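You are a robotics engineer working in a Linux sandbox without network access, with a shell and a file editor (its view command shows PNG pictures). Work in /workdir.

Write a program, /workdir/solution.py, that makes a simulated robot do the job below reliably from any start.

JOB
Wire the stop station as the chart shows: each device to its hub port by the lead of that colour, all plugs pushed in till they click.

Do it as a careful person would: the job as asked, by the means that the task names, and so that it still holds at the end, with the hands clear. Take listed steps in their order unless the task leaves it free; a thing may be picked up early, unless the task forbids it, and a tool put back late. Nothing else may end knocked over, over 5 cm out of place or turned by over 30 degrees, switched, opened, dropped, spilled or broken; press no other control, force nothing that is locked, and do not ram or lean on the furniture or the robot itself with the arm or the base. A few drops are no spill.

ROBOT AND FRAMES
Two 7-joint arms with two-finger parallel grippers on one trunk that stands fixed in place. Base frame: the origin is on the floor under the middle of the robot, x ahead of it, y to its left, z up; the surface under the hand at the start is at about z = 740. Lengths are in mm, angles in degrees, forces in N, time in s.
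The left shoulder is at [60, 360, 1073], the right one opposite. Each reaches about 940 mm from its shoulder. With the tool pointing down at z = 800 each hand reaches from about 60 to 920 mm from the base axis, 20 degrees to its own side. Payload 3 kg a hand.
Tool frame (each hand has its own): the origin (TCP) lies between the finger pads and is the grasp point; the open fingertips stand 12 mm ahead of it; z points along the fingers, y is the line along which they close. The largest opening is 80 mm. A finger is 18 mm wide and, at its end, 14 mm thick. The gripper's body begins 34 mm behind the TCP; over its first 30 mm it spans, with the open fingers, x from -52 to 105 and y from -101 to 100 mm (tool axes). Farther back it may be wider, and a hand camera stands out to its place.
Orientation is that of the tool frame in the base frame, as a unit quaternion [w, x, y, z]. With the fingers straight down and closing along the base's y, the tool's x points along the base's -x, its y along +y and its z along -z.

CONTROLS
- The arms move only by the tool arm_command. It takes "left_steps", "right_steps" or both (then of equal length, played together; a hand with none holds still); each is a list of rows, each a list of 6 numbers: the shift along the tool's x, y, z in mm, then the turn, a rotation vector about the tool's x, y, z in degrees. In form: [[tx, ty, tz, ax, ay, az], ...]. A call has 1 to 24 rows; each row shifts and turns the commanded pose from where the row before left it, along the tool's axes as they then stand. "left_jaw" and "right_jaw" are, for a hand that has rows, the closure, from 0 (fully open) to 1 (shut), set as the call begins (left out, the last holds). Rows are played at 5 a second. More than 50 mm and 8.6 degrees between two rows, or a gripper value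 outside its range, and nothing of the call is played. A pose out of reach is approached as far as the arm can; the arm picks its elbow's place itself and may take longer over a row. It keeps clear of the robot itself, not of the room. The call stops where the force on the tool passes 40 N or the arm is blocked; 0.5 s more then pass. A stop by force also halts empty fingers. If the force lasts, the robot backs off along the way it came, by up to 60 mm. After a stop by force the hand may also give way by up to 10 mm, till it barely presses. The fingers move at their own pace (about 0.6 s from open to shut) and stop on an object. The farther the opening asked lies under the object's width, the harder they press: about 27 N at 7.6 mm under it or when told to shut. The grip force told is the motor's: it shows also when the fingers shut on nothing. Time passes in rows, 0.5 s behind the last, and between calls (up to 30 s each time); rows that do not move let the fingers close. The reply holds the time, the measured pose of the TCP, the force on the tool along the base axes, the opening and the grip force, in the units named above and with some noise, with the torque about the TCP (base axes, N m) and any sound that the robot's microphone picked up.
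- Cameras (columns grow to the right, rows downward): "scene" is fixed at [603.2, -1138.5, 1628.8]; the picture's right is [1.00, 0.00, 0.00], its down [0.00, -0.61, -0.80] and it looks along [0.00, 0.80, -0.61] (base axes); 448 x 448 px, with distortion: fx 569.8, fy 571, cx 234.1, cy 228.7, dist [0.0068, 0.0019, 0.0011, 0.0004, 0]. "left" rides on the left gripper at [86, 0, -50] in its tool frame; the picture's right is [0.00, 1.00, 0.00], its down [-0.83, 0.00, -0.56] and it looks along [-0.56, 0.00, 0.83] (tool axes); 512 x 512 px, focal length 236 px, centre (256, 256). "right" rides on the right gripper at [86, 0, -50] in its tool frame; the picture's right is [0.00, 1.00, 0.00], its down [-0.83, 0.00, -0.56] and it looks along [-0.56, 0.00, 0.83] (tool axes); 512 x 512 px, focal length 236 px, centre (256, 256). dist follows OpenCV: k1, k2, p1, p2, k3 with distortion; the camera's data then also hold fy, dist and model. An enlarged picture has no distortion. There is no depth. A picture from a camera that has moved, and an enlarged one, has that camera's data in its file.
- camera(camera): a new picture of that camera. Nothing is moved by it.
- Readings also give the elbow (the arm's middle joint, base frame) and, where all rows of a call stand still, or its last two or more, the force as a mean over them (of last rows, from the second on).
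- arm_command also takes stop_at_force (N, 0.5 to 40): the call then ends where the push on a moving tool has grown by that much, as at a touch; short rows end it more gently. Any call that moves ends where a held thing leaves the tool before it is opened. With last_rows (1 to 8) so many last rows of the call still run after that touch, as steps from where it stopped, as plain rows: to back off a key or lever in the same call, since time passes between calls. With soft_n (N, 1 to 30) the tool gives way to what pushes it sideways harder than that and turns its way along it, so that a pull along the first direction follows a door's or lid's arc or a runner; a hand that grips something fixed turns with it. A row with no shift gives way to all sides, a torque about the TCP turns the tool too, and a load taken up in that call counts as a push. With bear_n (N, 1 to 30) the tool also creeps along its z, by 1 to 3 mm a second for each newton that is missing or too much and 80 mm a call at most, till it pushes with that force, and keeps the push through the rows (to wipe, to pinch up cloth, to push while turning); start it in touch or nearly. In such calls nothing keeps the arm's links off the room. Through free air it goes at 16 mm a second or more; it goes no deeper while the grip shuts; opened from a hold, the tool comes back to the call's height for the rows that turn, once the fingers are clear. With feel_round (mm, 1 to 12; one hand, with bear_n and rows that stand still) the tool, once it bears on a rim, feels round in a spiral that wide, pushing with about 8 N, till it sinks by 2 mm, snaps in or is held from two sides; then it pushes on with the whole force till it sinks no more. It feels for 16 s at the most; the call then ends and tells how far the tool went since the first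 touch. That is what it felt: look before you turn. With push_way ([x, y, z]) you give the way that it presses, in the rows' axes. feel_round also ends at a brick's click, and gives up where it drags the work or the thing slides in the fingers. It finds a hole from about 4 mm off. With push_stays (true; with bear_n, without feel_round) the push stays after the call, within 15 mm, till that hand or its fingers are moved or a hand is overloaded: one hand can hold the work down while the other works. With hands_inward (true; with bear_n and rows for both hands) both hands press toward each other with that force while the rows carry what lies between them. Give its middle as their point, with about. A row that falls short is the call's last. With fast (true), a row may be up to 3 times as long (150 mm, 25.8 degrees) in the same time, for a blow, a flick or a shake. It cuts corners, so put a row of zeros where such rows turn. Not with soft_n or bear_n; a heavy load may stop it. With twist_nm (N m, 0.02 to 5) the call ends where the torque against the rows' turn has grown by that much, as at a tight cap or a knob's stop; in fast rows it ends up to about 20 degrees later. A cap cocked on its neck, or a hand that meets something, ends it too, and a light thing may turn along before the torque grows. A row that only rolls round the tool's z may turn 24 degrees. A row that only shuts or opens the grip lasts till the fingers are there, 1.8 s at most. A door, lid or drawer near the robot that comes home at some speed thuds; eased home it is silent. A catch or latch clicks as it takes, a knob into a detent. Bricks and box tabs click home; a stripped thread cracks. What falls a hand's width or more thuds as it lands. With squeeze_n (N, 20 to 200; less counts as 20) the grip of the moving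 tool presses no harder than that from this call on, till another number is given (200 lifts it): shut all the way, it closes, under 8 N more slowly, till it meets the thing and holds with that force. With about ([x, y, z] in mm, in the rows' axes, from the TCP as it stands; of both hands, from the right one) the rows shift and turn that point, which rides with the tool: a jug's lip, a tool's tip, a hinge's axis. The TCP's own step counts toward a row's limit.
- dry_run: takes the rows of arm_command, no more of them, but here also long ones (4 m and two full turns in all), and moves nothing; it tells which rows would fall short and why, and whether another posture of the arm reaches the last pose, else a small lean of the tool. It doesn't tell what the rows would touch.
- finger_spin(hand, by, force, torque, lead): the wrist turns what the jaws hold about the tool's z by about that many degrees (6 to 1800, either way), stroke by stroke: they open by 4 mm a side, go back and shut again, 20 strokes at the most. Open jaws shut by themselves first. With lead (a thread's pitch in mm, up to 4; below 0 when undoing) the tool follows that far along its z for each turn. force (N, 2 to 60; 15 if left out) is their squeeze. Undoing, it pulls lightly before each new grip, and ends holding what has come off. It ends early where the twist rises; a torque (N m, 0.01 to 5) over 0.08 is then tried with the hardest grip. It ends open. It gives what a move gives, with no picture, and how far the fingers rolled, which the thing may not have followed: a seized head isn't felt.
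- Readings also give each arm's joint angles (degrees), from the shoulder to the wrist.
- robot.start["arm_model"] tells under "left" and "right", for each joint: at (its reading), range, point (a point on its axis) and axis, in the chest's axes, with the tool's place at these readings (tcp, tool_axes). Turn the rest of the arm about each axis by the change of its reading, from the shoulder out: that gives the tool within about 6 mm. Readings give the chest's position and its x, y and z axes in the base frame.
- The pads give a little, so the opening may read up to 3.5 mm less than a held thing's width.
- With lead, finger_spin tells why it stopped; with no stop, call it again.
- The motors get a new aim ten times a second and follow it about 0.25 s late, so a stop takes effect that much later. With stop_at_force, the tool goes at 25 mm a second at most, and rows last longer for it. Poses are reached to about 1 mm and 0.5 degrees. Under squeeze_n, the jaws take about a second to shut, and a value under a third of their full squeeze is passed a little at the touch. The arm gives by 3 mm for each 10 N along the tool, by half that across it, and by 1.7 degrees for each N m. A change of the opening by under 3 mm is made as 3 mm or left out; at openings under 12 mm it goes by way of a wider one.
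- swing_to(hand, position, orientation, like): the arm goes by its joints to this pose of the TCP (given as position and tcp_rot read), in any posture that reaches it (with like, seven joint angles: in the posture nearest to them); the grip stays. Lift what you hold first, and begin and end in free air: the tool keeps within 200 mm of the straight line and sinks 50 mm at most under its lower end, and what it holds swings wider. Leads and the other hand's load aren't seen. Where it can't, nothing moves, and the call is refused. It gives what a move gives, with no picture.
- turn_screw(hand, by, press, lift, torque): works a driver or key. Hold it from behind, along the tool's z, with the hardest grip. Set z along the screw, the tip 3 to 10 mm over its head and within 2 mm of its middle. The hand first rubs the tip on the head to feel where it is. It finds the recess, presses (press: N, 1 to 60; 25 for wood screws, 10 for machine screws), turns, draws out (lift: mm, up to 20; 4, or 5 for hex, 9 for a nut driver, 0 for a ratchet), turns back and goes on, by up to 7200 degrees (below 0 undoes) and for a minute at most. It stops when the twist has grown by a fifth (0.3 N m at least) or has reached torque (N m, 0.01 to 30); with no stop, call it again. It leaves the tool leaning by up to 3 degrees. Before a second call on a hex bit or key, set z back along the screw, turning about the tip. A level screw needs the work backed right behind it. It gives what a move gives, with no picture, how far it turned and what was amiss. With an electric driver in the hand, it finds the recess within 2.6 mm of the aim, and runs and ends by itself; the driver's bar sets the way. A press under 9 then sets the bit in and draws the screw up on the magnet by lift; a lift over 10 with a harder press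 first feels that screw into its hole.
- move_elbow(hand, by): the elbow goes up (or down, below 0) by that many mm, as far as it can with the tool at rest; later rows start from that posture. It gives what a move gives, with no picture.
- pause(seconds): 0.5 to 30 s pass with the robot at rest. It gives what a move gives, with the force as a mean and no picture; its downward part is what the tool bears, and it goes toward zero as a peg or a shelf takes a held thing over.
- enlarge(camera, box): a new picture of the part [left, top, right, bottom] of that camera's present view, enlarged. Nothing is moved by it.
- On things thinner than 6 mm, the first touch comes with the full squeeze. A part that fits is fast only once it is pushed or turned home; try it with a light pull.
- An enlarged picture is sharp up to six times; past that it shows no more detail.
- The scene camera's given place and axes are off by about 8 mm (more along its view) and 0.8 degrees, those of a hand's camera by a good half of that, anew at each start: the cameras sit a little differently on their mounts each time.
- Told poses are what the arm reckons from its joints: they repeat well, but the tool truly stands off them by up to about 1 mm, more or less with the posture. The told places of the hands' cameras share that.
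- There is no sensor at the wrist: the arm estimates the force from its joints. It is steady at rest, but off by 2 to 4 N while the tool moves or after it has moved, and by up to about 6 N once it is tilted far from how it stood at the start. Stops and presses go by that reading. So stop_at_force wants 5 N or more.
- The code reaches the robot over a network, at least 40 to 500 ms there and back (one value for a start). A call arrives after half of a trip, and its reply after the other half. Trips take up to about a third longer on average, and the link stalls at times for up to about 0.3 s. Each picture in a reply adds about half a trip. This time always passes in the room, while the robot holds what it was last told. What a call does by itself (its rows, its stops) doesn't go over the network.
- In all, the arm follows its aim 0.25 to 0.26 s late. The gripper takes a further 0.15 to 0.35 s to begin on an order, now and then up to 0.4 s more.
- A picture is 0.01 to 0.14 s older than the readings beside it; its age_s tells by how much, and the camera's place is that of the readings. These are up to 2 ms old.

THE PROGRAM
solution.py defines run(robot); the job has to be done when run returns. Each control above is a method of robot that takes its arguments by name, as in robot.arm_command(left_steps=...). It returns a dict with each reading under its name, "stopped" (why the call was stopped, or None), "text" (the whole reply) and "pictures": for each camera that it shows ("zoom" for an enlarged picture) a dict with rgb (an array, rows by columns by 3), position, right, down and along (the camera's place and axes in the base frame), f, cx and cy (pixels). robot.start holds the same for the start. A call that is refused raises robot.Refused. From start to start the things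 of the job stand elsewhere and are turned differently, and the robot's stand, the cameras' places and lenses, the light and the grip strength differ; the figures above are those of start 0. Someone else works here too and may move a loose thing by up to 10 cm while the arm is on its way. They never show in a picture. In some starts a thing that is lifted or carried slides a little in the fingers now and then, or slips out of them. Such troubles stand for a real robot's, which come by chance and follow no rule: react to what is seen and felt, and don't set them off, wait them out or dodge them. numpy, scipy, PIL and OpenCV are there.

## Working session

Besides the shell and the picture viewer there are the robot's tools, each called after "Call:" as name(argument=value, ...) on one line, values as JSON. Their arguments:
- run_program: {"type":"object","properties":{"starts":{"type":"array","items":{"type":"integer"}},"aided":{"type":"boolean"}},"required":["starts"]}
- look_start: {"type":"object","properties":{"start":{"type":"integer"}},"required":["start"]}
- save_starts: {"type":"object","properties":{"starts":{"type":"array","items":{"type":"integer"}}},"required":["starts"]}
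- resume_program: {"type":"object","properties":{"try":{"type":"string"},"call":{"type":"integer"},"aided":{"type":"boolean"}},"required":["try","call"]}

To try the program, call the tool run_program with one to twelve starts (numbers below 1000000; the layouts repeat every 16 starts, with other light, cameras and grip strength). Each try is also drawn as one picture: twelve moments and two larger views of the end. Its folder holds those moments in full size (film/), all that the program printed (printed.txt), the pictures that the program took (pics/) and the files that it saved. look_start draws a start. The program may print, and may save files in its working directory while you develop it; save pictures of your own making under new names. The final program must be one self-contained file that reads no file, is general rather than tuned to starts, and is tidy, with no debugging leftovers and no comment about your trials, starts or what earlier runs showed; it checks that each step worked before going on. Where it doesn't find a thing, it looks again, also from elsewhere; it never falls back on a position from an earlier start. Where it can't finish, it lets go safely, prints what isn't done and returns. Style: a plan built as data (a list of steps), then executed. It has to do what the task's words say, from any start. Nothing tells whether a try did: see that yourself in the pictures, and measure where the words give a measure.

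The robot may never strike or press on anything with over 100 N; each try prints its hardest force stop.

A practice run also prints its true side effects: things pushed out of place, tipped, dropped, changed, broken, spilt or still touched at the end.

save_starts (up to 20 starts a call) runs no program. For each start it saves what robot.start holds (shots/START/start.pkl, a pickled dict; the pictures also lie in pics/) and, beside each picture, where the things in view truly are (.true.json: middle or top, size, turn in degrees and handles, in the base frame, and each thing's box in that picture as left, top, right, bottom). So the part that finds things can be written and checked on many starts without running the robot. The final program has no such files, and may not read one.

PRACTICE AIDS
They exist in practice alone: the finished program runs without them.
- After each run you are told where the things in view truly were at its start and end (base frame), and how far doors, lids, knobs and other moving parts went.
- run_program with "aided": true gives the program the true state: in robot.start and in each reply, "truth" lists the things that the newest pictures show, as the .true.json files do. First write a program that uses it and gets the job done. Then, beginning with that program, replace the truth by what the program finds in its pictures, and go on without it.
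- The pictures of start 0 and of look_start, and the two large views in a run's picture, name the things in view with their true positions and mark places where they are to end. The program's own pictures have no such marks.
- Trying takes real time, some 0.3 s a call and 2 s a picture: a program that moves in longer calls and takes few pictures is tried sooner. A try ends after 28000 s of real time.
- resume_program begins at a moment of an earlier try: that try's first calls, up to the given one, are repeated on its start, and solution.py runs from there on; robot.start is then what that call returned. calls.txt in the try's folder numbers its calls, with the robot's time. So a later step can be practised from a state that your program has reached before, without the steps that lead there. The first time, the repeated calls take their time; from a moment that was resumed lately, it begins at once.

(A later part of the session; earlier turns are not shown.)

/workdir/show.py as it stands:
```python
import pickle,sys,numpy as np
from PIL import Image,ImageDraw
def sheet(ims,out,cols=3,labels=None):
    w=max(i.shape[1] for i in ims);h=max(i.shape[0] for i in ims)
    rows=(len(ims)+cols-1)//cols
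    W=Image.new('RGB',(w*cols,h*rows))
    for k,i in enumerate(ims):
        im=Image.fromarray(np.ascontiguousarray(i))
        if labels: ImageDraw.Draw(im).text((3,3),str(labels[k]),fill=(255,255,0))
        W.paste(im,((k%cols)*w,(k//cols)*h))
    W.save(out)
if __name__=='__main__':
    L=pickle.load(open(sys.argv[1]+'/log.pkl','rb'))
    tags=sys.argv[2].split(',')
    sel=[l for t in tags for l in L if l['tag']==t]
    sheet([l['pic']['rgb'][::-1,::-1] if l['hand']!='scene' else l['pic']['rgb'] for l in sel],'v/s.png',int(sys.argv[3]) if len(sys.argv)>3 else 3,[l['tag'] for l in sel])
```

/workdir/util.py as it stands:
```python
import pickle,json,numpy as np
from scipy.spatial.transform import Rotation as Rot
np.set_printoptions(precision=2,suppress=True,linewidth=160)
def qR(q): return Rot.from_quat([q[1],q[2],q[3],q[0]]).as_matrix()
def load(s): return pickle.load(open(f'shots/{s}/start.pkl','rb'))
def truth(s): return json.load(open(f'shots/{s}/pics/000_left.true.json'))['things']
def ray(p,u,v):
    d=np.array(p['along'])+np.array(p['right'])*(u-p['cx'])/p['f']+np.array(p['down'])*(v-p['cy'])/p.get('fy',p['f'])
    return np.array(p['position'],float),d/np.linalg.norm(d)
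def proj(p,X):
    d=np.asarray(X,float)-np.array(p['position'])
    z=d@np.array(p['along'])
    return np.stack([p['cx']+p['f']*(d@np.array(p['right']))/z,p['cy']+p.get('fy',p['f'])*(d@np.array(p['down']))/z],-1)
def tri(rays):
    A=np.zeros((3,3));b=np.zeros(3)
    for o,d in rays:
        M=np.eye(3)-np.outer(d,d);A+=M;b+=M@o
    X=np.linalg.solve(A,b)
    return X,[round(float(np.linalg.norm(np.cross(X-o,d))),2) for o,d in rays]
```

View /workdir/v/s1.png

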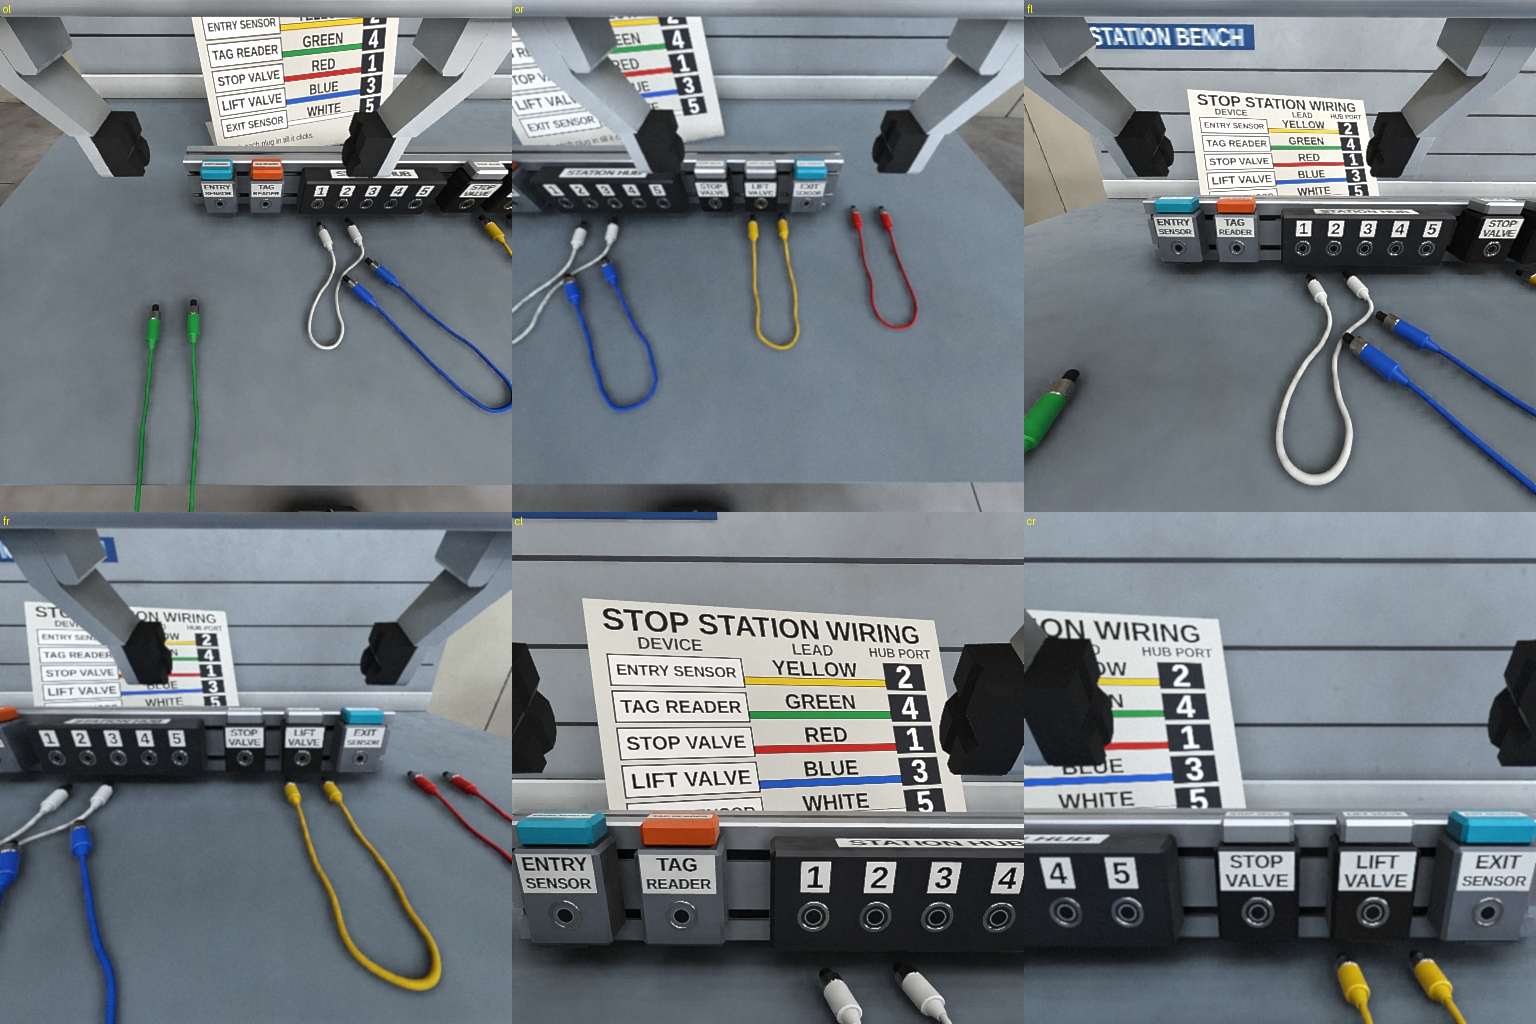

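View /workdir/v/s.png

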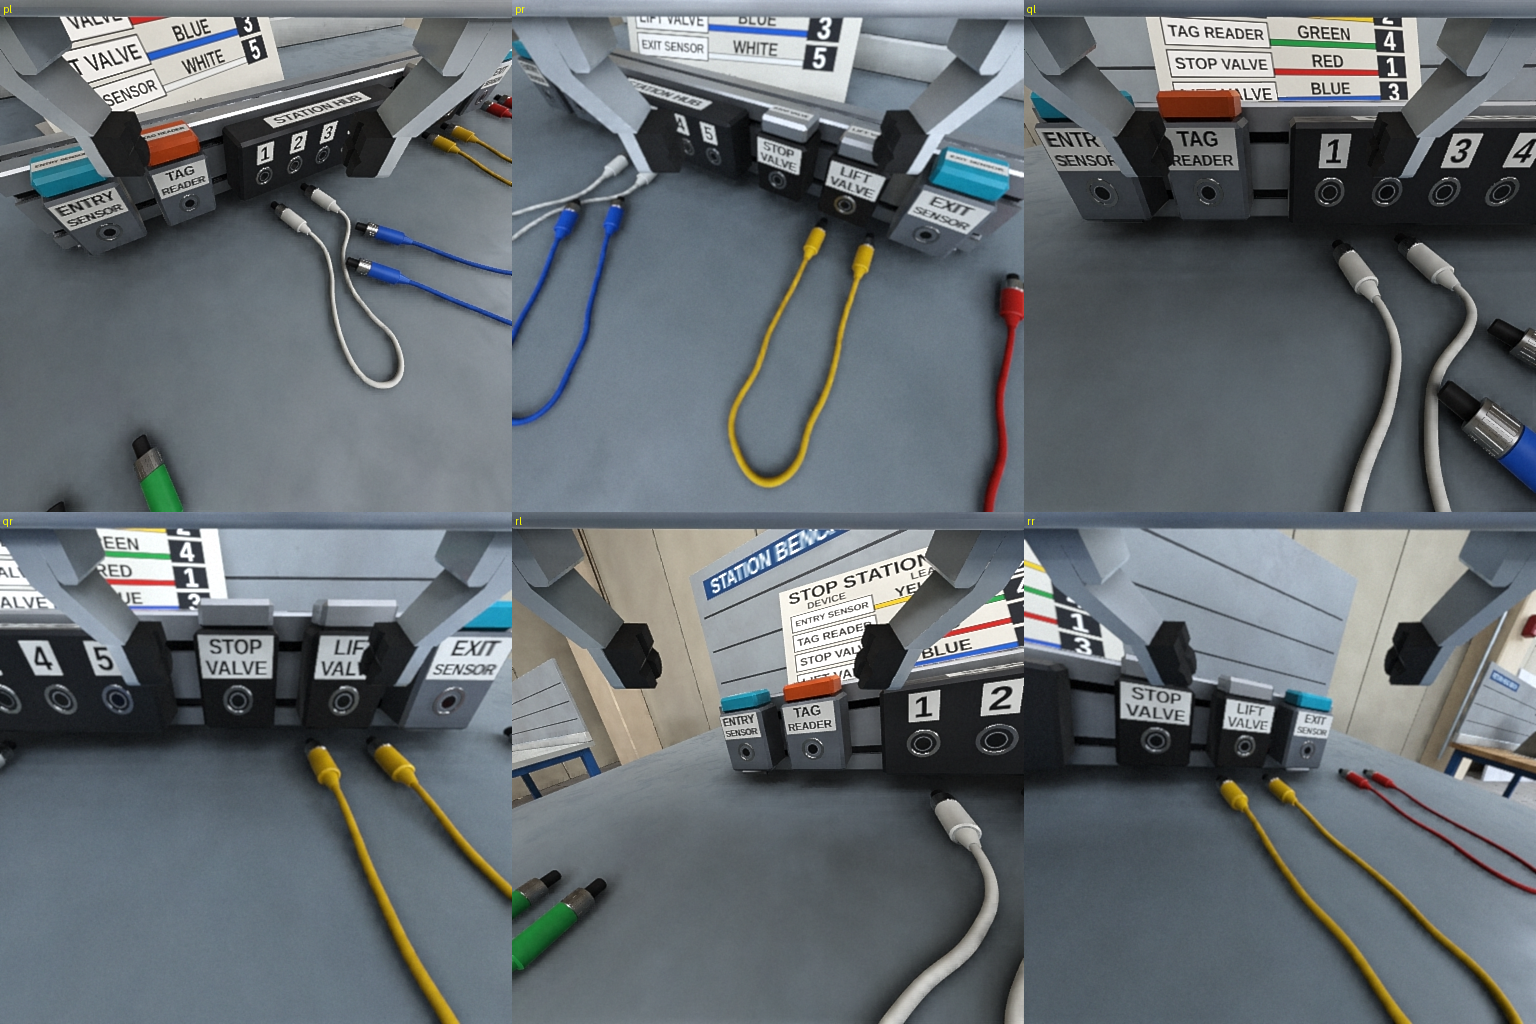

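```bash
cd /workdir; cat > top.py <<'E'
import cv2,sys
from util import *
from show import sheet
def rect(p,z=743,x0=300,x1=900,y0=-620,y1=620,s=0.42):
    xs=np.arange(x1,x0,-1/s);ys=np.arange(y1,y0,-1/s)
    G=np.stack(list(np.meshgrid(xs,ys,indexing='ij'))+[np.full((len(xs),len(ys)),z)],-1)
    uv=proj(p,G).astype(np.float32)
    return cv2.remap(p['rgb'],uv[...,0],uv[...,1],cv2.INTER_LINEAR),G
if __name__=='__main__':
    ims=[]
    for s in range(16):
        S=load(s)
        a,G=rect(S['pictures']['left']);b,_=rect(S['pictures']['right'])
        im=np.where((G[...,1:2]>0),a,b).copy()
        for x in range(400,900,100): cv2.line(im,(0,int((900-x)*.42)),(6,int((900-x)*.42)),(255,255,0))
        ims.append(im)
    sheet(ims,'v/s.png',3,list(range(16)))
E
python3 top.py
```

```text
(no output)
```

View /workdir/v/s.png

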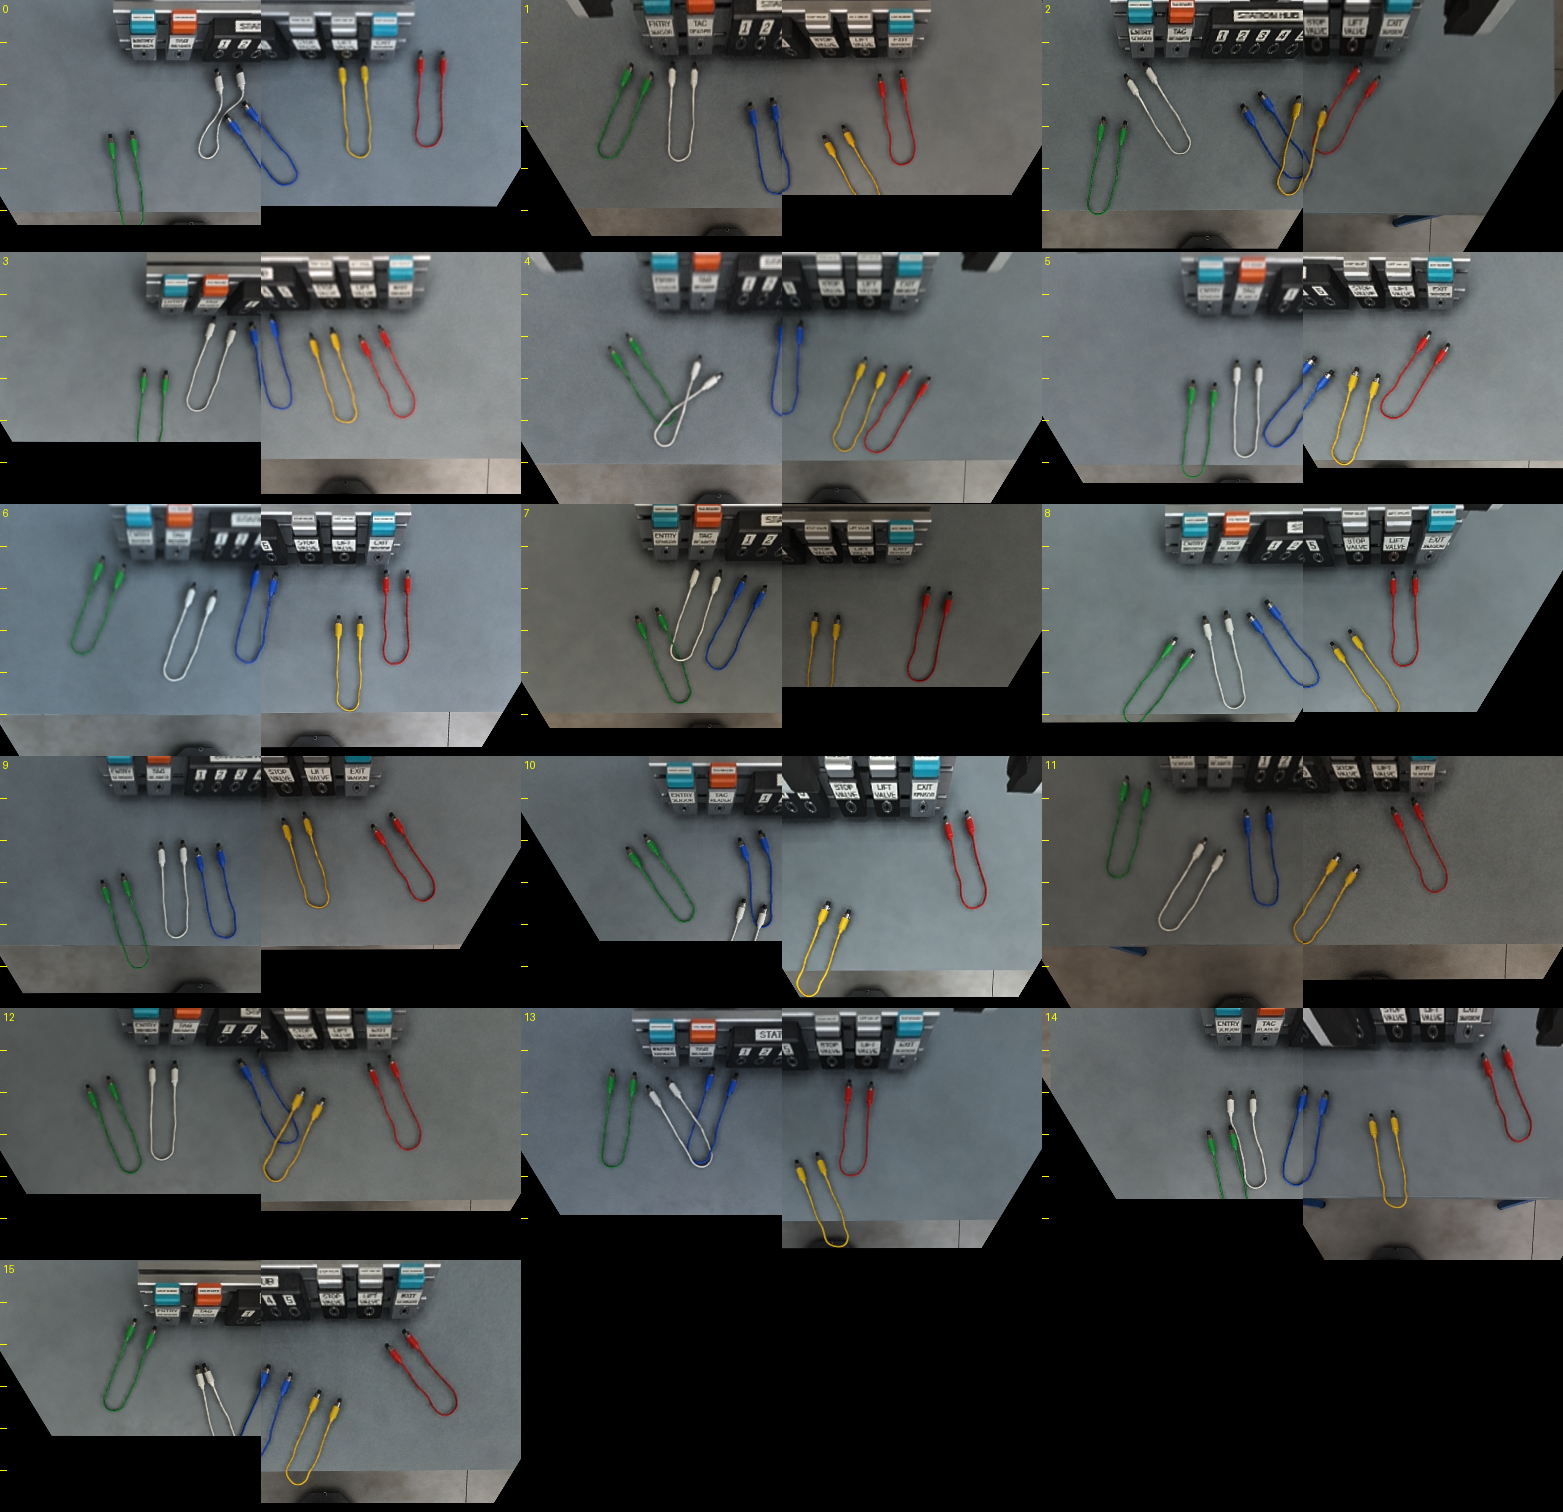

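```bash
cd /workdir; cat > lib1.py <<'E'
import numpy as np, pickle, time, cv2
from scipy.spatial.transform import Rotation as Rot
np.set_printoptions(precision=1,suppress=True,linewidth=170)
def qR(q): return Rot.from_quat([q[1],q[2],q[3],q[0]]).as_matrix()
DOWN=np.array([[-1.,0,0],[0,1,0],[0,0,-1]])
def ori(yaw=0,pitch=0,roll=0):
    return Rot.from_euler('ZXY',[yaw,roll,-pitch],degrees=True).as_matrix()@DOWN
def hd(a): return np.array([np.cos(np.radians(a)),np.sin(np.radians(a)),0])
class B:
    def __init__(s,robot):
        s.r=robot; s.last=robot.start; s.log=[]
    def pose(s,h): return np.array(s.last[h+'_position'],float),qR(s.last[h+'_tcp_rot'])
    def rows(s,h,p,R,n):
        p0,R0=s.pose(h)
        if R is None: R=R0
        rv=Rot.from_matrix(R0.T@R).as_rotvec()
        u=np.linspace(0,1,n+1)
        if n>3: u=0.5*u+0.5*(0.5-0.5*np.cos(np.pi*u))
        return [[float(x) for x in list((R0@Rot.from_rotvec(rv*u[i]).as_matrix()).T@(np.array(p)-p0)*(u[i+1]-u[i]))+list(np.degrees(rv)*(u[i+1]-u[i]))] for i in range(n)]
    def count(s,h,p,R,step):
        p0,R0=s.pose(h)
        a=0 if R is None else np.degrees(Rot.from_matrix(R0.T@R).magnitude())
        return max(1,int(np.ceil(1.3*max(np.linalg.norm(np.array(p)-p0)/step,a/8.4))))
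    def cmd(s,tag='',**a):
        s.last=l=s.r.arm_command(**a)
        for h in('left','right'):
            if h+'_steps' in a: print(tag,'t',l['t'],h,l[h+'_position'],'F',l[h+'_wrist_force'],'w',l[h+'_width'],l['stopped'] or '',l.get('heard',''))
        return l
    def go(s,tag='',step=48,jaw={},left=None,right=None,**kw):
        T={h:t for h,t in(('left',left),('right',right)) if t is not None}
        n=max(s.count(h,*t,step) for h,t in T.items())
        rows={h:s.rows(h,*t,n) for h,t in T.items()}
        for i in range(0,n,24):
            s.cmd(tag,**{h+'_steps':r[i:i+24] for h,r in rows.items()},**{h+'_jaw':j for h,j in jaw.items()},**kw)
        return s.last
    def mv(s,h,p,R=None,jaw=None,tag='',step=48,**kw):
        return s.go(tag,step,{} if jaw is None else {h:jaw},**{h:(p,R)},**kw)
    def by(s,h,d,**kw): return s.mv(h,s.pose(h)[0]+np.array(d),**kw)
    def jaw(s,h,j,tag='jaw'): return s.cmd(tag,**{h+'_steps':[[0]*6],h+'_jaw':j})
    def snap(s,h,tag,box=None):
        r=s.r.camera(camera=h) if box is None else s.r.enlarge(camera=h,box=box)
        p=list(r['pictures'].values())[0]
        s.log.append(dict(tag=tag,hand=h,pic=p,state={k:v for k,v in s.last.items() if k not in('pictures',)},rep={k:v for k,v in r.items() if k!='pictures'}))
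        s.save()
        return p
    def save(s): pickle.dump(s.log,open('log.pkl','wb'))
E
python3 - <<'E'
from util import *
for t in truth(0): print(t)
S=load(0); print(S['arm_model']['left'])
E
grep -n "truth" runs/010_start0/*.py 2>/dev/null | head; ls runs/010_start0
```

```text
{'name': 'yellow lead', 'centre': [609.0, -226.0, 743.0], 'corners': [[701.0, -245.0, 747.0], [697.0, -193.0, 747.0], [539.0, -208.0, 742.0], [533.0, -248.0, 742.0]], 'top_z': 747.0, 'box': [0, 189, 28, 237]}
{'name': 'yellow plug', 'centre': [724.0, -191.0, 747.0], 'size': [15.0, 15.0, 59.0], 'yaw': -86.0, 'tilt': 90, 'foot_top_z': [740.0, 755.0], 'box': [25, 234, 46, 260]}
{'name': 'yellow plug', 'centre': [728.0, -243.0, 747.0], 'size': [15.0, 15.0, 59.0], 'yaw': -86.0, 'tilt': 90, 'foot_top_z': [740.0, 755.0], 'box': [0, 235, 23, 260]}
{'name': 'green lead', 'centre': [442.0, 309.0, 743.0], 'corners': [[535.0, 296.0, 747.0], [528.0, 347.0, 747.0], [363.0, 314.0, 741.0], [374.0, 280.0, 742.0]], 'top_z': 747.0, 'box': [266, 0, 312, 146]}
{'name': 'green plug', 'centre': [555.0, 351.0, 747.0], 'size': [15.0, 15.0, 59.0], 'yaw': -82.0, 'tilt': 90, 'foot_top_z': [740.0, 755.0], 'box': [305, 140, 315, 179]}
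{'name': 'green plug', 'centre': [562.0, 299.0, 747.0], 'size': [15.0, 15.0, 59.0], 'yaw': -82.0, 'tilt': 90, 'foot_top_z': [740.0, 755.0], 'box': [273, 145, 284, 183]}
{'name': 'red lead', 'centre': [630.0, -397.0, 743.0], 'corners': [[720.0, -373.0, 747.0], [561.0, -372.0, 742.0], [560.0, -413.0, 742.0], [719.0, -426.0, 747.0]], 'top_z': 747.0}
{'name': 'red plug', 'centre': [748.0, -374.0, 747.0], 'size': [15.0, 15.0, 59.0], 'yaw': -91.0, 'tilt': 90, 'foot_top_z': [740.0, 755.0]}
{'name': 'red plug', 'centre': [747.0, -426.0, 747.0], 'size': [15.0, 15.0, 59.0], 'yaw': -91.0, 'tilt': 90, 'foot_top_z': [740.0, 755.0]}
{'name': 'blue lead', 'centre': [528.0, -24.0, 743.0], 'corners': [[616.0, 9.0, 747.0], [585.0, 50.0, 747.0], [462.0, -47.0, 742.0], [481.0, -83.0, 742.0]], 'top_z': 747.0, 'box': [22, 89, 133, 196]}
{'name': 'blue plug', 'centre': [607.0, 67.0, 747.0], 'size': [15.0, 15.0, 59.0], 'yaw': -54.0, 'tilt': 90, 'foot_top_z': [740.0, 755.0], 'box': [131, 176, 160, 205]}
{'name': 'blue plug', 'centre': [638.0, 25.0, 747.0], 'size': [15.0, 15.0, 59.0], 'yaw': -53.0, 'tilt': 90, 'foot_top_z': [740.0, 755.0], 'box': [113, 194, 142, 221]}
{'name': 'white lead', 'centre': [607.0, 101.0, 743.0], 'corners': [[681.0, 95.0, 747.0], [542.0, 144.0, 742.0], [529.0, 120.0, 742.0], [691.0, 44.0, 747.0]], 'top_z': 747.0, 'box': [142, 141, 187, 233]}
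{'name': 'white plug', 'centre': [708.0, 100.0, 747.0], 'size': [15.0, 15.0, 59.0], 'yaw': -79.0, 'tilt': 90, 'foot_top_z': [740.0, 755.0], 'box': [169, 227, 183, 254]}
{'name': 'white plug', 'centre': [718.0, 49.0, 747.0], 'size': [15.0, 15.0, 59.0], 'yaw': -79.0, 'tilt': 90, 'foot_top_z': [740.0, 755.0], 'box': [144, 231, 160, 257]}
{'at': [6.28, -10.04, 4.25, 124.03, 0.83, 66.05, 10.11], 'range': [[-164.0, 164.0], [-99.0, 99.0], [-164.0, 164.0], [6.0, 174.0], [-164.0, 164.0], [-33.0, 179.0], [-209.0, 119.0]], 'point': [[60.0, 360.0, 0.0], [60.0, 360.0, 0.0], [5.2, 366.0, 311.2], [85.1, 351.1, 325.5], [463.2, 282.3, 244.6], [463.2, 282.3, 244.6], [549.7, 266.8, 137.5]], 'axis': [[0.0, 0.0, -1.0], [0.1093, 0.994, 0.0], [0.1733, -0.0191, -0.9847], [0.1816, 0.9833, 0.0129], [-0.8992, 0.1607, 0.407], [0.1758, 0.9844, -0.0003], [0.0011, 0.0001, 1.0]], 'slides': [False, False, False, False, False, False, False], 'tcp': [549.6, 266.8, 37.5], 'tool_axes': [[-1.0, 0.0003, 0.0011], [0.0003, 1.0, -0.0001], [-0.0011, -0.0001, -1.0]]}
41:    return [(t['centre'],t['yaw']+90,t['tilt']) for t in l.get('truth',[]) if 'green plug' in t['name'] and t['centre'][2]>760]
calls.txt
film
film.png
pics
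printed.txt
solution.py
```

```bash
cd /workdir; cat > e_common.py <<'E'
PITCH=25
def tp(c,yaw,roll=0,off=(4,0,-8.1)):
    return np.array(c,float)-Rot.from_euler('ZX',[yaw,roll],degrees=True).apply(off),ori(yaw,PITCH,roll)
def plugs(b,col):
    T=b.last.get('truth') or []
    return [(np.array(t['centre']),(t['yaw']+90+90)%180-90,t['tilt']) for t in T if t['name']==col+' plug']
def show(b,col,tag=''): print('   ',tag,col,plugs(b,col))
def look(b,h,tag):
    b.snap(h,tag); b.last=dict(b.last); b.last['truth']=b.log[-1]['rep'].get('truth')
def pick(b,h,c,yaw):
    p,R=tp([c[0],c[1],747.5],yaw)
    b.mv(h,p+[0,0,14],R,jaw=0.55,tag='pre')
    b.mv(h,p,R,step=6,stop_at_force=8,tag='down')
    b.jaw(h,1.0)
def insert(b,h,face,y,roll=0):
    p,R=tp([face-34,y,785],0,roll)
    b.mv(h,p,R,tag='front')
    b.cmd('feel',**{h+'_steps':[[0]*6]*4},bear_n=22,feel_round=5,push_way=[float(x) for x in R.T@[1,0,0]])
def leave(b,h):
    b.jaw(h,0.66); p,R=b.pose(h)
    b.mv(h,p-R[:,2]*50,tag='up')
E
cat lib1.py e_common.py > solution.py; cat >> solution.py <<'E'
def run(robot):
    b=B(robot)
    b.go(left=([520,330,900],ori(0,PITCH)),right=tp([638-25,25-18,830],37))
    look(b,'right','a'); show(b,'blue')
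    pick(b,'right',(638,25),37)
    b.by('right',[0,0,15],step=10)
    b.mv('right',*tp([640,-160,762],0),step=25,tag='open')
    look(b,'scene','b'); show(b,'blue')
    b.mv('left',*tp([607-25,67-18,830],37))
    look(b,'left','c'); show(b,'blue')
    c,a,_=max(plugs(b,'blue'),key=lambda t:t[0][1])
    b.mv('left',*tp([c[0],c[1],800],a))
    look(b,'scene','d'); show(b,'blue')
    c,a,_=max(plugs(b,'blue'),key=lambda t:t[0][1])
    pick(b,'left',c,a)
    b.go('lift',left=tp([c[0],c[1],830],a),right=tp([640,-160,830],0))
    look(b,'scene','e')
    b.go('fwd',left=tp([690,35,800],0),right=tp([690,-200,800],0))
    look(b,'left','f');look(b,'right','f')
    insert(b,'left',745,35)
    insert(b,'right',745,-200)
    look(b,'scene','g'); show(b,'blue')
    leave(b,'left');leave(b,'right')
    b.go(left=([560,200,1000],ori(0,0)),right=([560,-150,1000],ori(0,0)))
    look(b,'scene','h');look(b,'right','h'); show(b,'blue')
E
```

```text
(no output)
```

Call:
run_program(starts=[0], aided=true)

```text
start 0: the program ran to its end; ended at 49 s after 32 calls; force stops 0; side effects: none; picture: runs/012_start0/film.png
truly, at the start (base frame, mm): yellow lead middle [609.0, -226.0, 743.0]; yellow plug middle [724.0, -191.0, 747.0], turned -86.0 degrees; yellow plug middle [728.0, -243.0, 747.0], turned -86.0 degrees; green lead middle [442.0, 309.0, 743.0]; green plug middle [555.0, 351.0, 747.0], turned -82.0 degrees; green plug middle [562.0, 299.0, 747.0], turned -82.0 degrees; red lead middle [630.0, -397.0, 743.0]; red plug middle [748.0, -374.0, 747.0], turned -91.0 degrees; red plug middle [747.0, -426.0, 747.0], turned -91.0 degrees; blue lead middle [528.0, -24.0, 743.0]; blue plug middle [607.0, 67.0, 747.0], turned -54.0 degrees; blue plug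 middle [638.0, 25.0, 747.0], turned -53.0 degrees; white lead middle [607.0, 101.0, 743.0]; white plug middle [708.0, 100.0, 747.0], turned -79.0 degrees; white plug middle [718.0, 49.0, 747.0], turned -79.0 degrees
truly, at the end (base frame, mm): yellow lead middle [609.0, -226.0, 743.0]; yellow plug middle [724.0, -191.0, 747.0], turned -86.0 degrees; yellow plug middle [728.0, -243.0, 747.0], turned -86.0 degrees; green lead middle [442.0, 309.0, 743.0]; green plug middle [562.0, 299.0, 747.0], turned -82.0 degrees; red lead middle [630.0, -397.0, 743.0]; red plug middle [748.0, -374.0, 747.0], turned -91.0 degrees; red plug middle [747.0, -426.0, 747.0], turned -91.0 degrees; blue lead middle [630.0, -85.0, 765.0]; blue plug middle [727.0, 35.0, 785.0], turned -90.0 degrees; blue plug middle [727.0, -205.0, 785.0], turned -90.0 degrees; white lead middle [607.0, 100.0, 743.0]; white plug middle [708.0, 100.0, 747.0], turned -79.0 degrees; white plug middle [719.0, 50.0, 748.0], turned -79.0 degrees
30.0, 900.7] F [0.7, 0.0, 0.6] w 80.1  
 t 3.0 right [609.8, 5.5, 837.8] F [0.2, -1.0, -0.2] w 80.1  
     blue [(array([607.,  67., 747.]), 36.0, 90), (array([638.,  25., 747.]), 37.0, 90)]
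pre t 5.1 right [635.1, 21.8, 770.1] F [-1.1, -0.8, 0.8] w 36.0  
down t 6.5 right [635.1, 23.1, 755.6] F [-1.2, 0.5, -1.7] w 36.0  
jaw t 7.8 right [635.1, 23.1, 755.2] F [-1.3, 0.3, -0.7] w 14.1  
 t 8.9 right [635.0, 23.2, 770.6] F [1.4, 1.0, -1.6] w 14.1  
open t 11.6 right [635.7, -160.2, 770.0] F [1.0, -0.8, 1.3] w 14.1  
     blue [(array([612.,  58., 748.]), 41.0, 90), (array([ 638., -160.,  762.]), 1.0, 91)]
 t 15.1 left [579.3, 46.7, 839.4] F [-1.5, -1.2, 0.4] w 80.1  
     blue [(array([612.,  58., 748.]), 41.0, 90), (array([ 638., -159.,  762.]), 1.0, 91)]
 t 16.5 left [608.6, 54.6, 809.0] F [-2.6, -0.5, -0.9] w 80.1  
     blue [(array([612.,  58., 748.]), 42.0, 90), (array([ 638., -160.,  762.]), 1.0, 91)]
pre t 19.1 left [609.2, 55.6, 769.2] F [-0.5, 0.7, 1.1] w 35.7  
down t 20.3 left [608.9, 55.2, 755.5] F [0.2, -0.3, 1.2] w 35.7  
jaw t 21.6 left [608.9, 55.3, 755.0] F [0.2, -0.4, 0.6] w 14.1  
lift t 22.9 left [608.4, 55.2, 837.7] F [1.1, 0.1, -0.9] w 14.1  
lift t 22.9 right [635.8, -160.4, 837.9] F [1.6, -0.7, -0.7] w 14.1  
fwd t 25.2 left [686.4, 34.9, 808.7] F [-0.4, -1.3, 1.1] w 14.1  
fwd t 25.2 right [686.8, -200.0, 809.1] F [-0.2, 0.8, -0.7] w 14.1  
front t 26.8 left [706.7, 34.5, 793.3] F [-1.4, -1.1, 1.1] w 14.1  
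feel t 31.1 left [721.9, 34.8, 792.5] F [-0.8, -0.1, 2.2] w 14.1 stopped in row 4 (left hand): it sank and bears again, or is held from two sides; the commanded pose is now the measured one snap
front t 32.0 right [707.2, -199.8, 793.5] F [-1.1, 1.6, -2.3] w 14.1  
feel t 41.3 right [724.0, -205.6, 792.9] F [-3.7, -1.1, -1.6] w 14.1 stopped in row 4 (right hand): it sank and bears again, or is held from two sides; the commanded pose is now the measured one snap
     blue [(array([727.,  35., 785.]), 0.0, 89), (array([ 727., -205.,  785.]), 0.0, 89)]
jaw t 42.7 left [721.9, 34.8, 792.6] F [0.0, 0.0, 2.5] w 27.0  
up t 43.8 left [701.8, 34.7, 837.3] F [-0.9, -0.7, 1.1] w 27.0  
jaw t 44.9 right [724.0, -205.7, 792.9] F [-1.8, -1.3, -0.7] w 27.0  
up t 46.1 right [704.4, -205.7, 838.5] F [-0.8, -0.2, -1.7] w 27.0  
 t 48.4 left [559.7, 200.4, 1000.1] F [1.2, -1.9, -1.1] w 27.0  
 t 48.4 right [559.6, -149.8, 999.8] F [1.5, 0.2, -1.9] w 27.0  
     blue [(array([727.,  35., 785.]), 0.0, 89), (array([ 727., -205.,  785.]), 0.0, 89)]
```

```bash
cd /workdir; python3 show.py runs/012_start0 d,e,f,g,h 4
```

```text
(no output)
```

View /workdir/v/s.png

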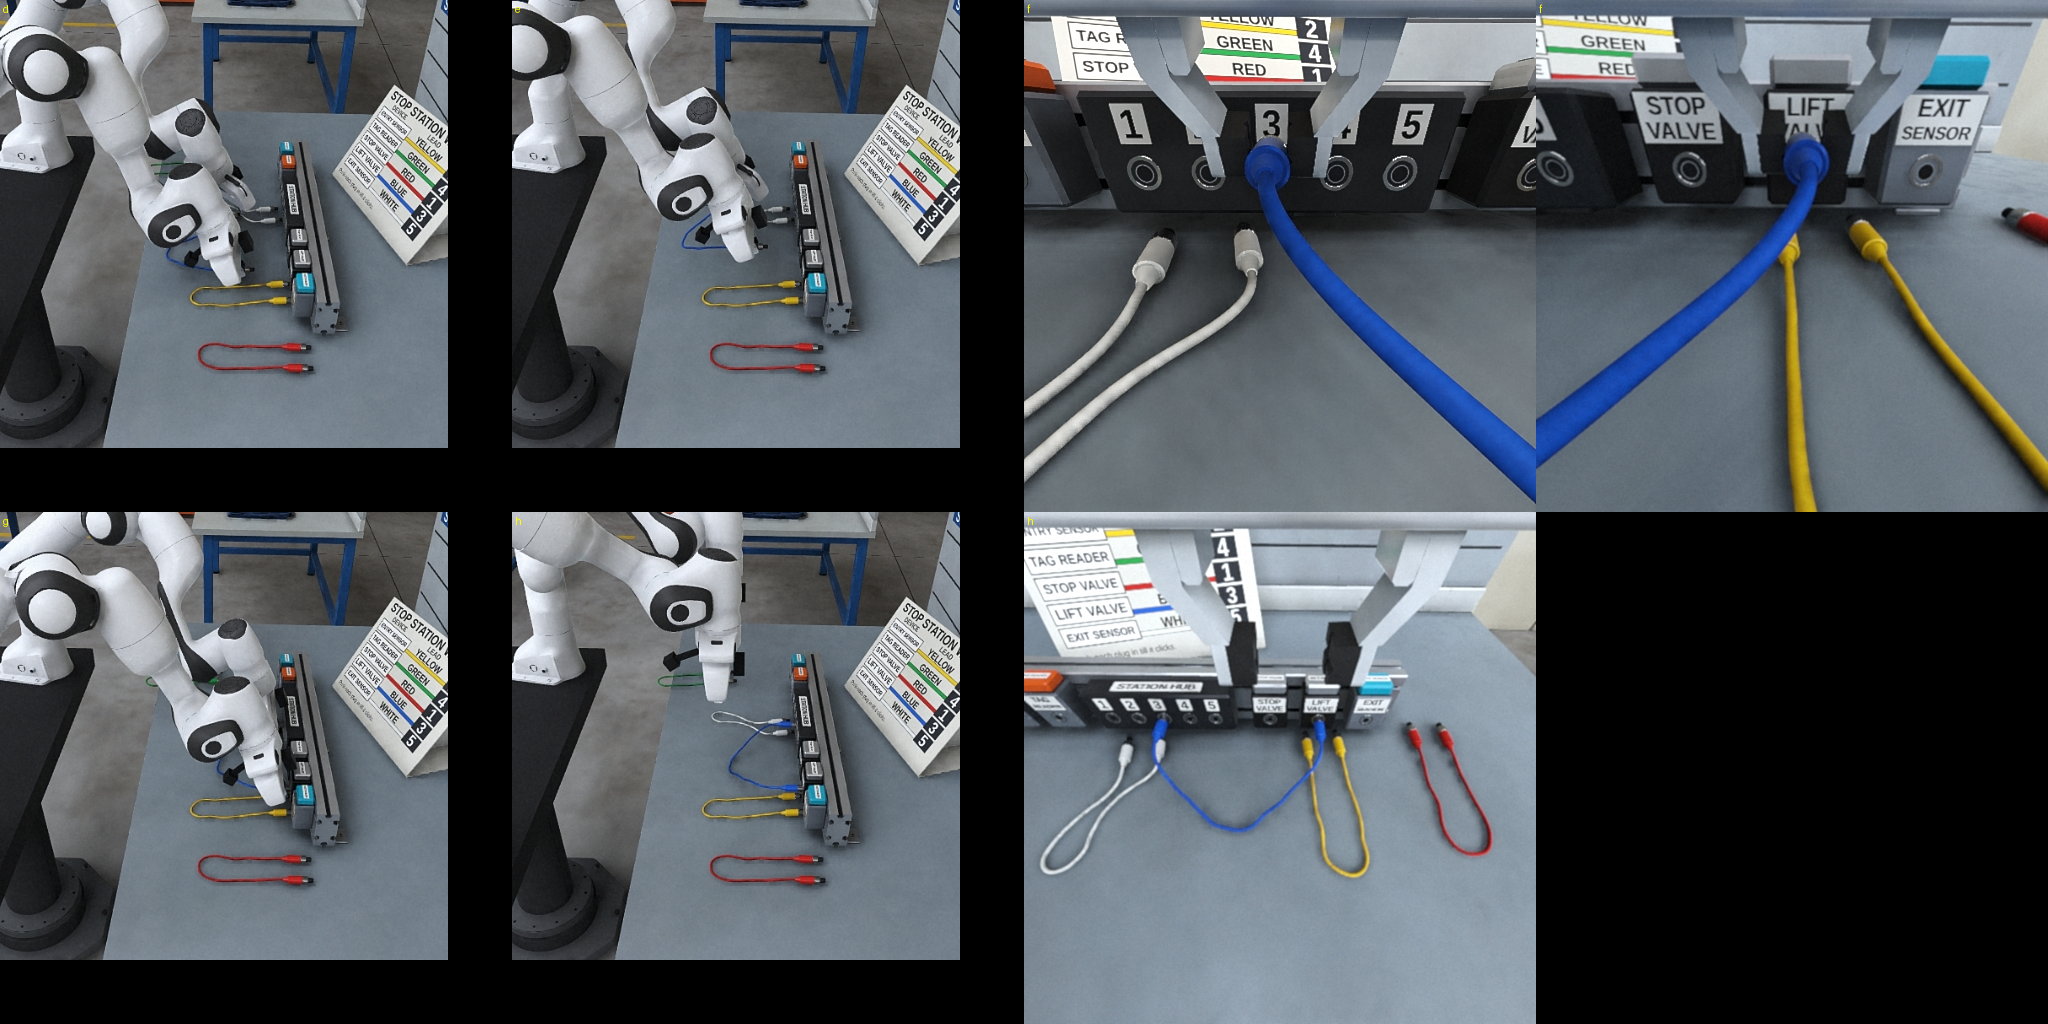

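```bash
cd /workdir; python3 - <<'E'
from util import *
for s in range(16):
    S=load(s)
    o=[]
    for h in('left','right'):
        p=S['pictures'][h]; R=qR(S[h+'_tcp_rot'])
        o.append((round(p['f'],1),p['cx'],p['cy'],'dist' in p,R.T@(np.array(p['position'])-S[h+'_position']),R.T@np.array(p['along']),S[h+'_position']))
    print(s,*o[0],*o[1][:5])
print(p.keys()); print(S.keys())
L=pickle.load(open('runs/011_start0/log.pkl','rb'))
print([ (k,v) for k,v in L[4]['pic'].items() if k!='rgb'])
E
python3 - <<'E'
import sys; sys.path.insert(0,'/workdir')
import os; os.chdir('/workdir')
from util import *
import cv2
from show import sheet
L={l['tag']:l for l in pickle.load(open('runs/011_start0/log.pkl','rb'))}
ims=[]
for t in ['cl','ql','qr','fl','fr','ol','or']:
    p=L[t]['pic']
    ys=np.arange(330,-340,-0.4);zs=np.arange(840,765,-0.4)
    Z,Y=np.meshgrid(zs,ys,indexing='ij')
    uv=proj(p,np.stack([np.full_like(Z,745),Y,Z],-1)).astype(np.float32)
    ims.append(cv2.remap(p['rgb'],uv[...,0],uv[...,1],cv2.INTER_CUBIC))
sheet(ims,'v/s.png',1)
E
```

```text
0 236.4 256.0 256.0 False [ 86.4   -0.9  -49.33] [-0.56 -0.    0.83] [549.7, 266.7, 1110.6] 236.4 256.0 256.0 False [ 85.9    0.73 -50.5 ]
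1 236.4 256.0 256.0 False [ 86.9    0.6  -49.83] [-0.57 -0.    0.82] [503.7, 201.3, 1027.4] 236.4 256.0 256.0 False [ 85.7  -0.8 -49.4]
2 236.4 256.0 256.0 False [ 86.4    0.8  -50.07] [-0.56 -0.    0.83] [487.2, 355.6, 1085.9] 236.4 256.0 256.0 False [ 86.2   -0.54 -50.53]
3 236.4 256.0 256.0 False [ 87.1  -0.3 -49.5] [-0.56 -0.    0.83] [634.0, 277.4, 1111.7] 236.4 256.0 256.0 False [ 85.2   -0.33 -50.53]
4 236.4 256.0 256.0 False [ 86.8   0.6 -49.9] [-0.56 -0.    0.83] [466.4, 239.9, 1071.3] 236.4 256.0 256.0 False [ 85.5  -0.9 -50.6]
5 236.4 256.0 256.0 False [ 85.4   0.4 -49.8] [-0.56 -0.    0.83] [525.6, 240.0, 1070.7] 236.4 256.0 256.0 False [ 86.9   -0.17 -50.5 ]
6 236.4 256.0 256.0 False [ 85.3    0.7  -49.67] [-0.56  0.    0.83] [465.2, 231.4, 1129.8] 236.4 256.0 256.0 False [ 86.8   -0.07 -49.87]
7 236.4 256.0 256.0 False [ 85.6    0.23 -50.1 ] [-0.56  0.    0.83] [541.9, 268.2, 1069.9] 236.4 256.0 256.0 False [ 86.8  -0.2 -50.3]
8 236.4 256.0 256.0 False [ 87.3    0.38 -49.7 ] [-0.56 -0.    0.83] [562.0, 324.2, 1093.5] 236.4 256.0 256.0 False [ 85.4  -0.9 -50.6]
9 236.4 256.0 256.0 False [ 87.3   0.6 -49.6] [-0.56  0.    0.83] [524.6, 242.6, 1122.7] 236.4 256.0 256.0 False [ 85.9  -0.9 -50.5]
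10 236.4 256.0 256.0 False [ 85.5   0.2 -49.9] [-0.56 -0.    0.83] [623.1, 184.1, 1026.2] 236.4 256.0 256.0 False [ 88.7    0.58 -49.2 ]
11 236.4 256.0 256.0 False [ 86.   -0.5 -49.9] [-0.56  0.    0.83] [465.8, 234.7, 1102.2] 236.4 256.0 256.0 False [ 86.     0.67 -50.47]
12 236.4 256.0 256.0 False [ 86.9   -0.37 -49.9 ] [-0.56  0.    0.83] [636.3, 262.3, 1086.7] 236.4 256.0 256.0 False [ 85.3   0.3 -50.6]
13 236.4 256.0 256.0 False [ 86.9   -0.7  -49.83] [-0.56  0.    0.83] [590.0, 222.0, 1100.7] 236.4 256.0 256.0 False [ 85.1    0.3  -50.23]
14 236.4 256.0 256.0 False [ 86.5  -0.4 -50. ] [-0.56 -0.    0.83] [617.7, 171.1, 1058.4] 236.4 256.0 256.0 False [ 85.6   0.2 -50.4]
15 236.4 256.0 256.0 False [ 86.6  -0.4 -50.1] [-0.56 -0.    0.83] [654.7, 222.1, 1061.2] 236.4 256.0 256.0 False [ 85.3   0.2 -50.7]
dict_keys(['position', 'right', 'down', 'along', 'f', 'cx', 'cy', 'age_s', 'rgb'])
dict_keys(['stopped', 'text', 't', 'left_position', 'left_tcp_rot', 'left_wrist_force', 'left_wrist_torque', 'left_width', 'left_grasp_force', 'left_joint angles', 'left_elbow', 'right_position', 'right_tcp_rot', 'right_wrist_force', 'right_wrist_torque', 'right_width', 'right_grasp_force', 'right_joint angles', 'right_elbow', 'chest position', 'chest axes', 'pictures', 'arm_model'])
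[('position', array([461.2, 148.7, 909.2])), ('right', array([ 0.,  1., -0.])), ('down', array([0.43, 0.  , 0.9 ])), ('along', array([ 0.9 , -0.  , -0.43])), ('f', 472.9), ('cx', 256.0), ('cy', 92.0), ('age_s', 0.131)]
```

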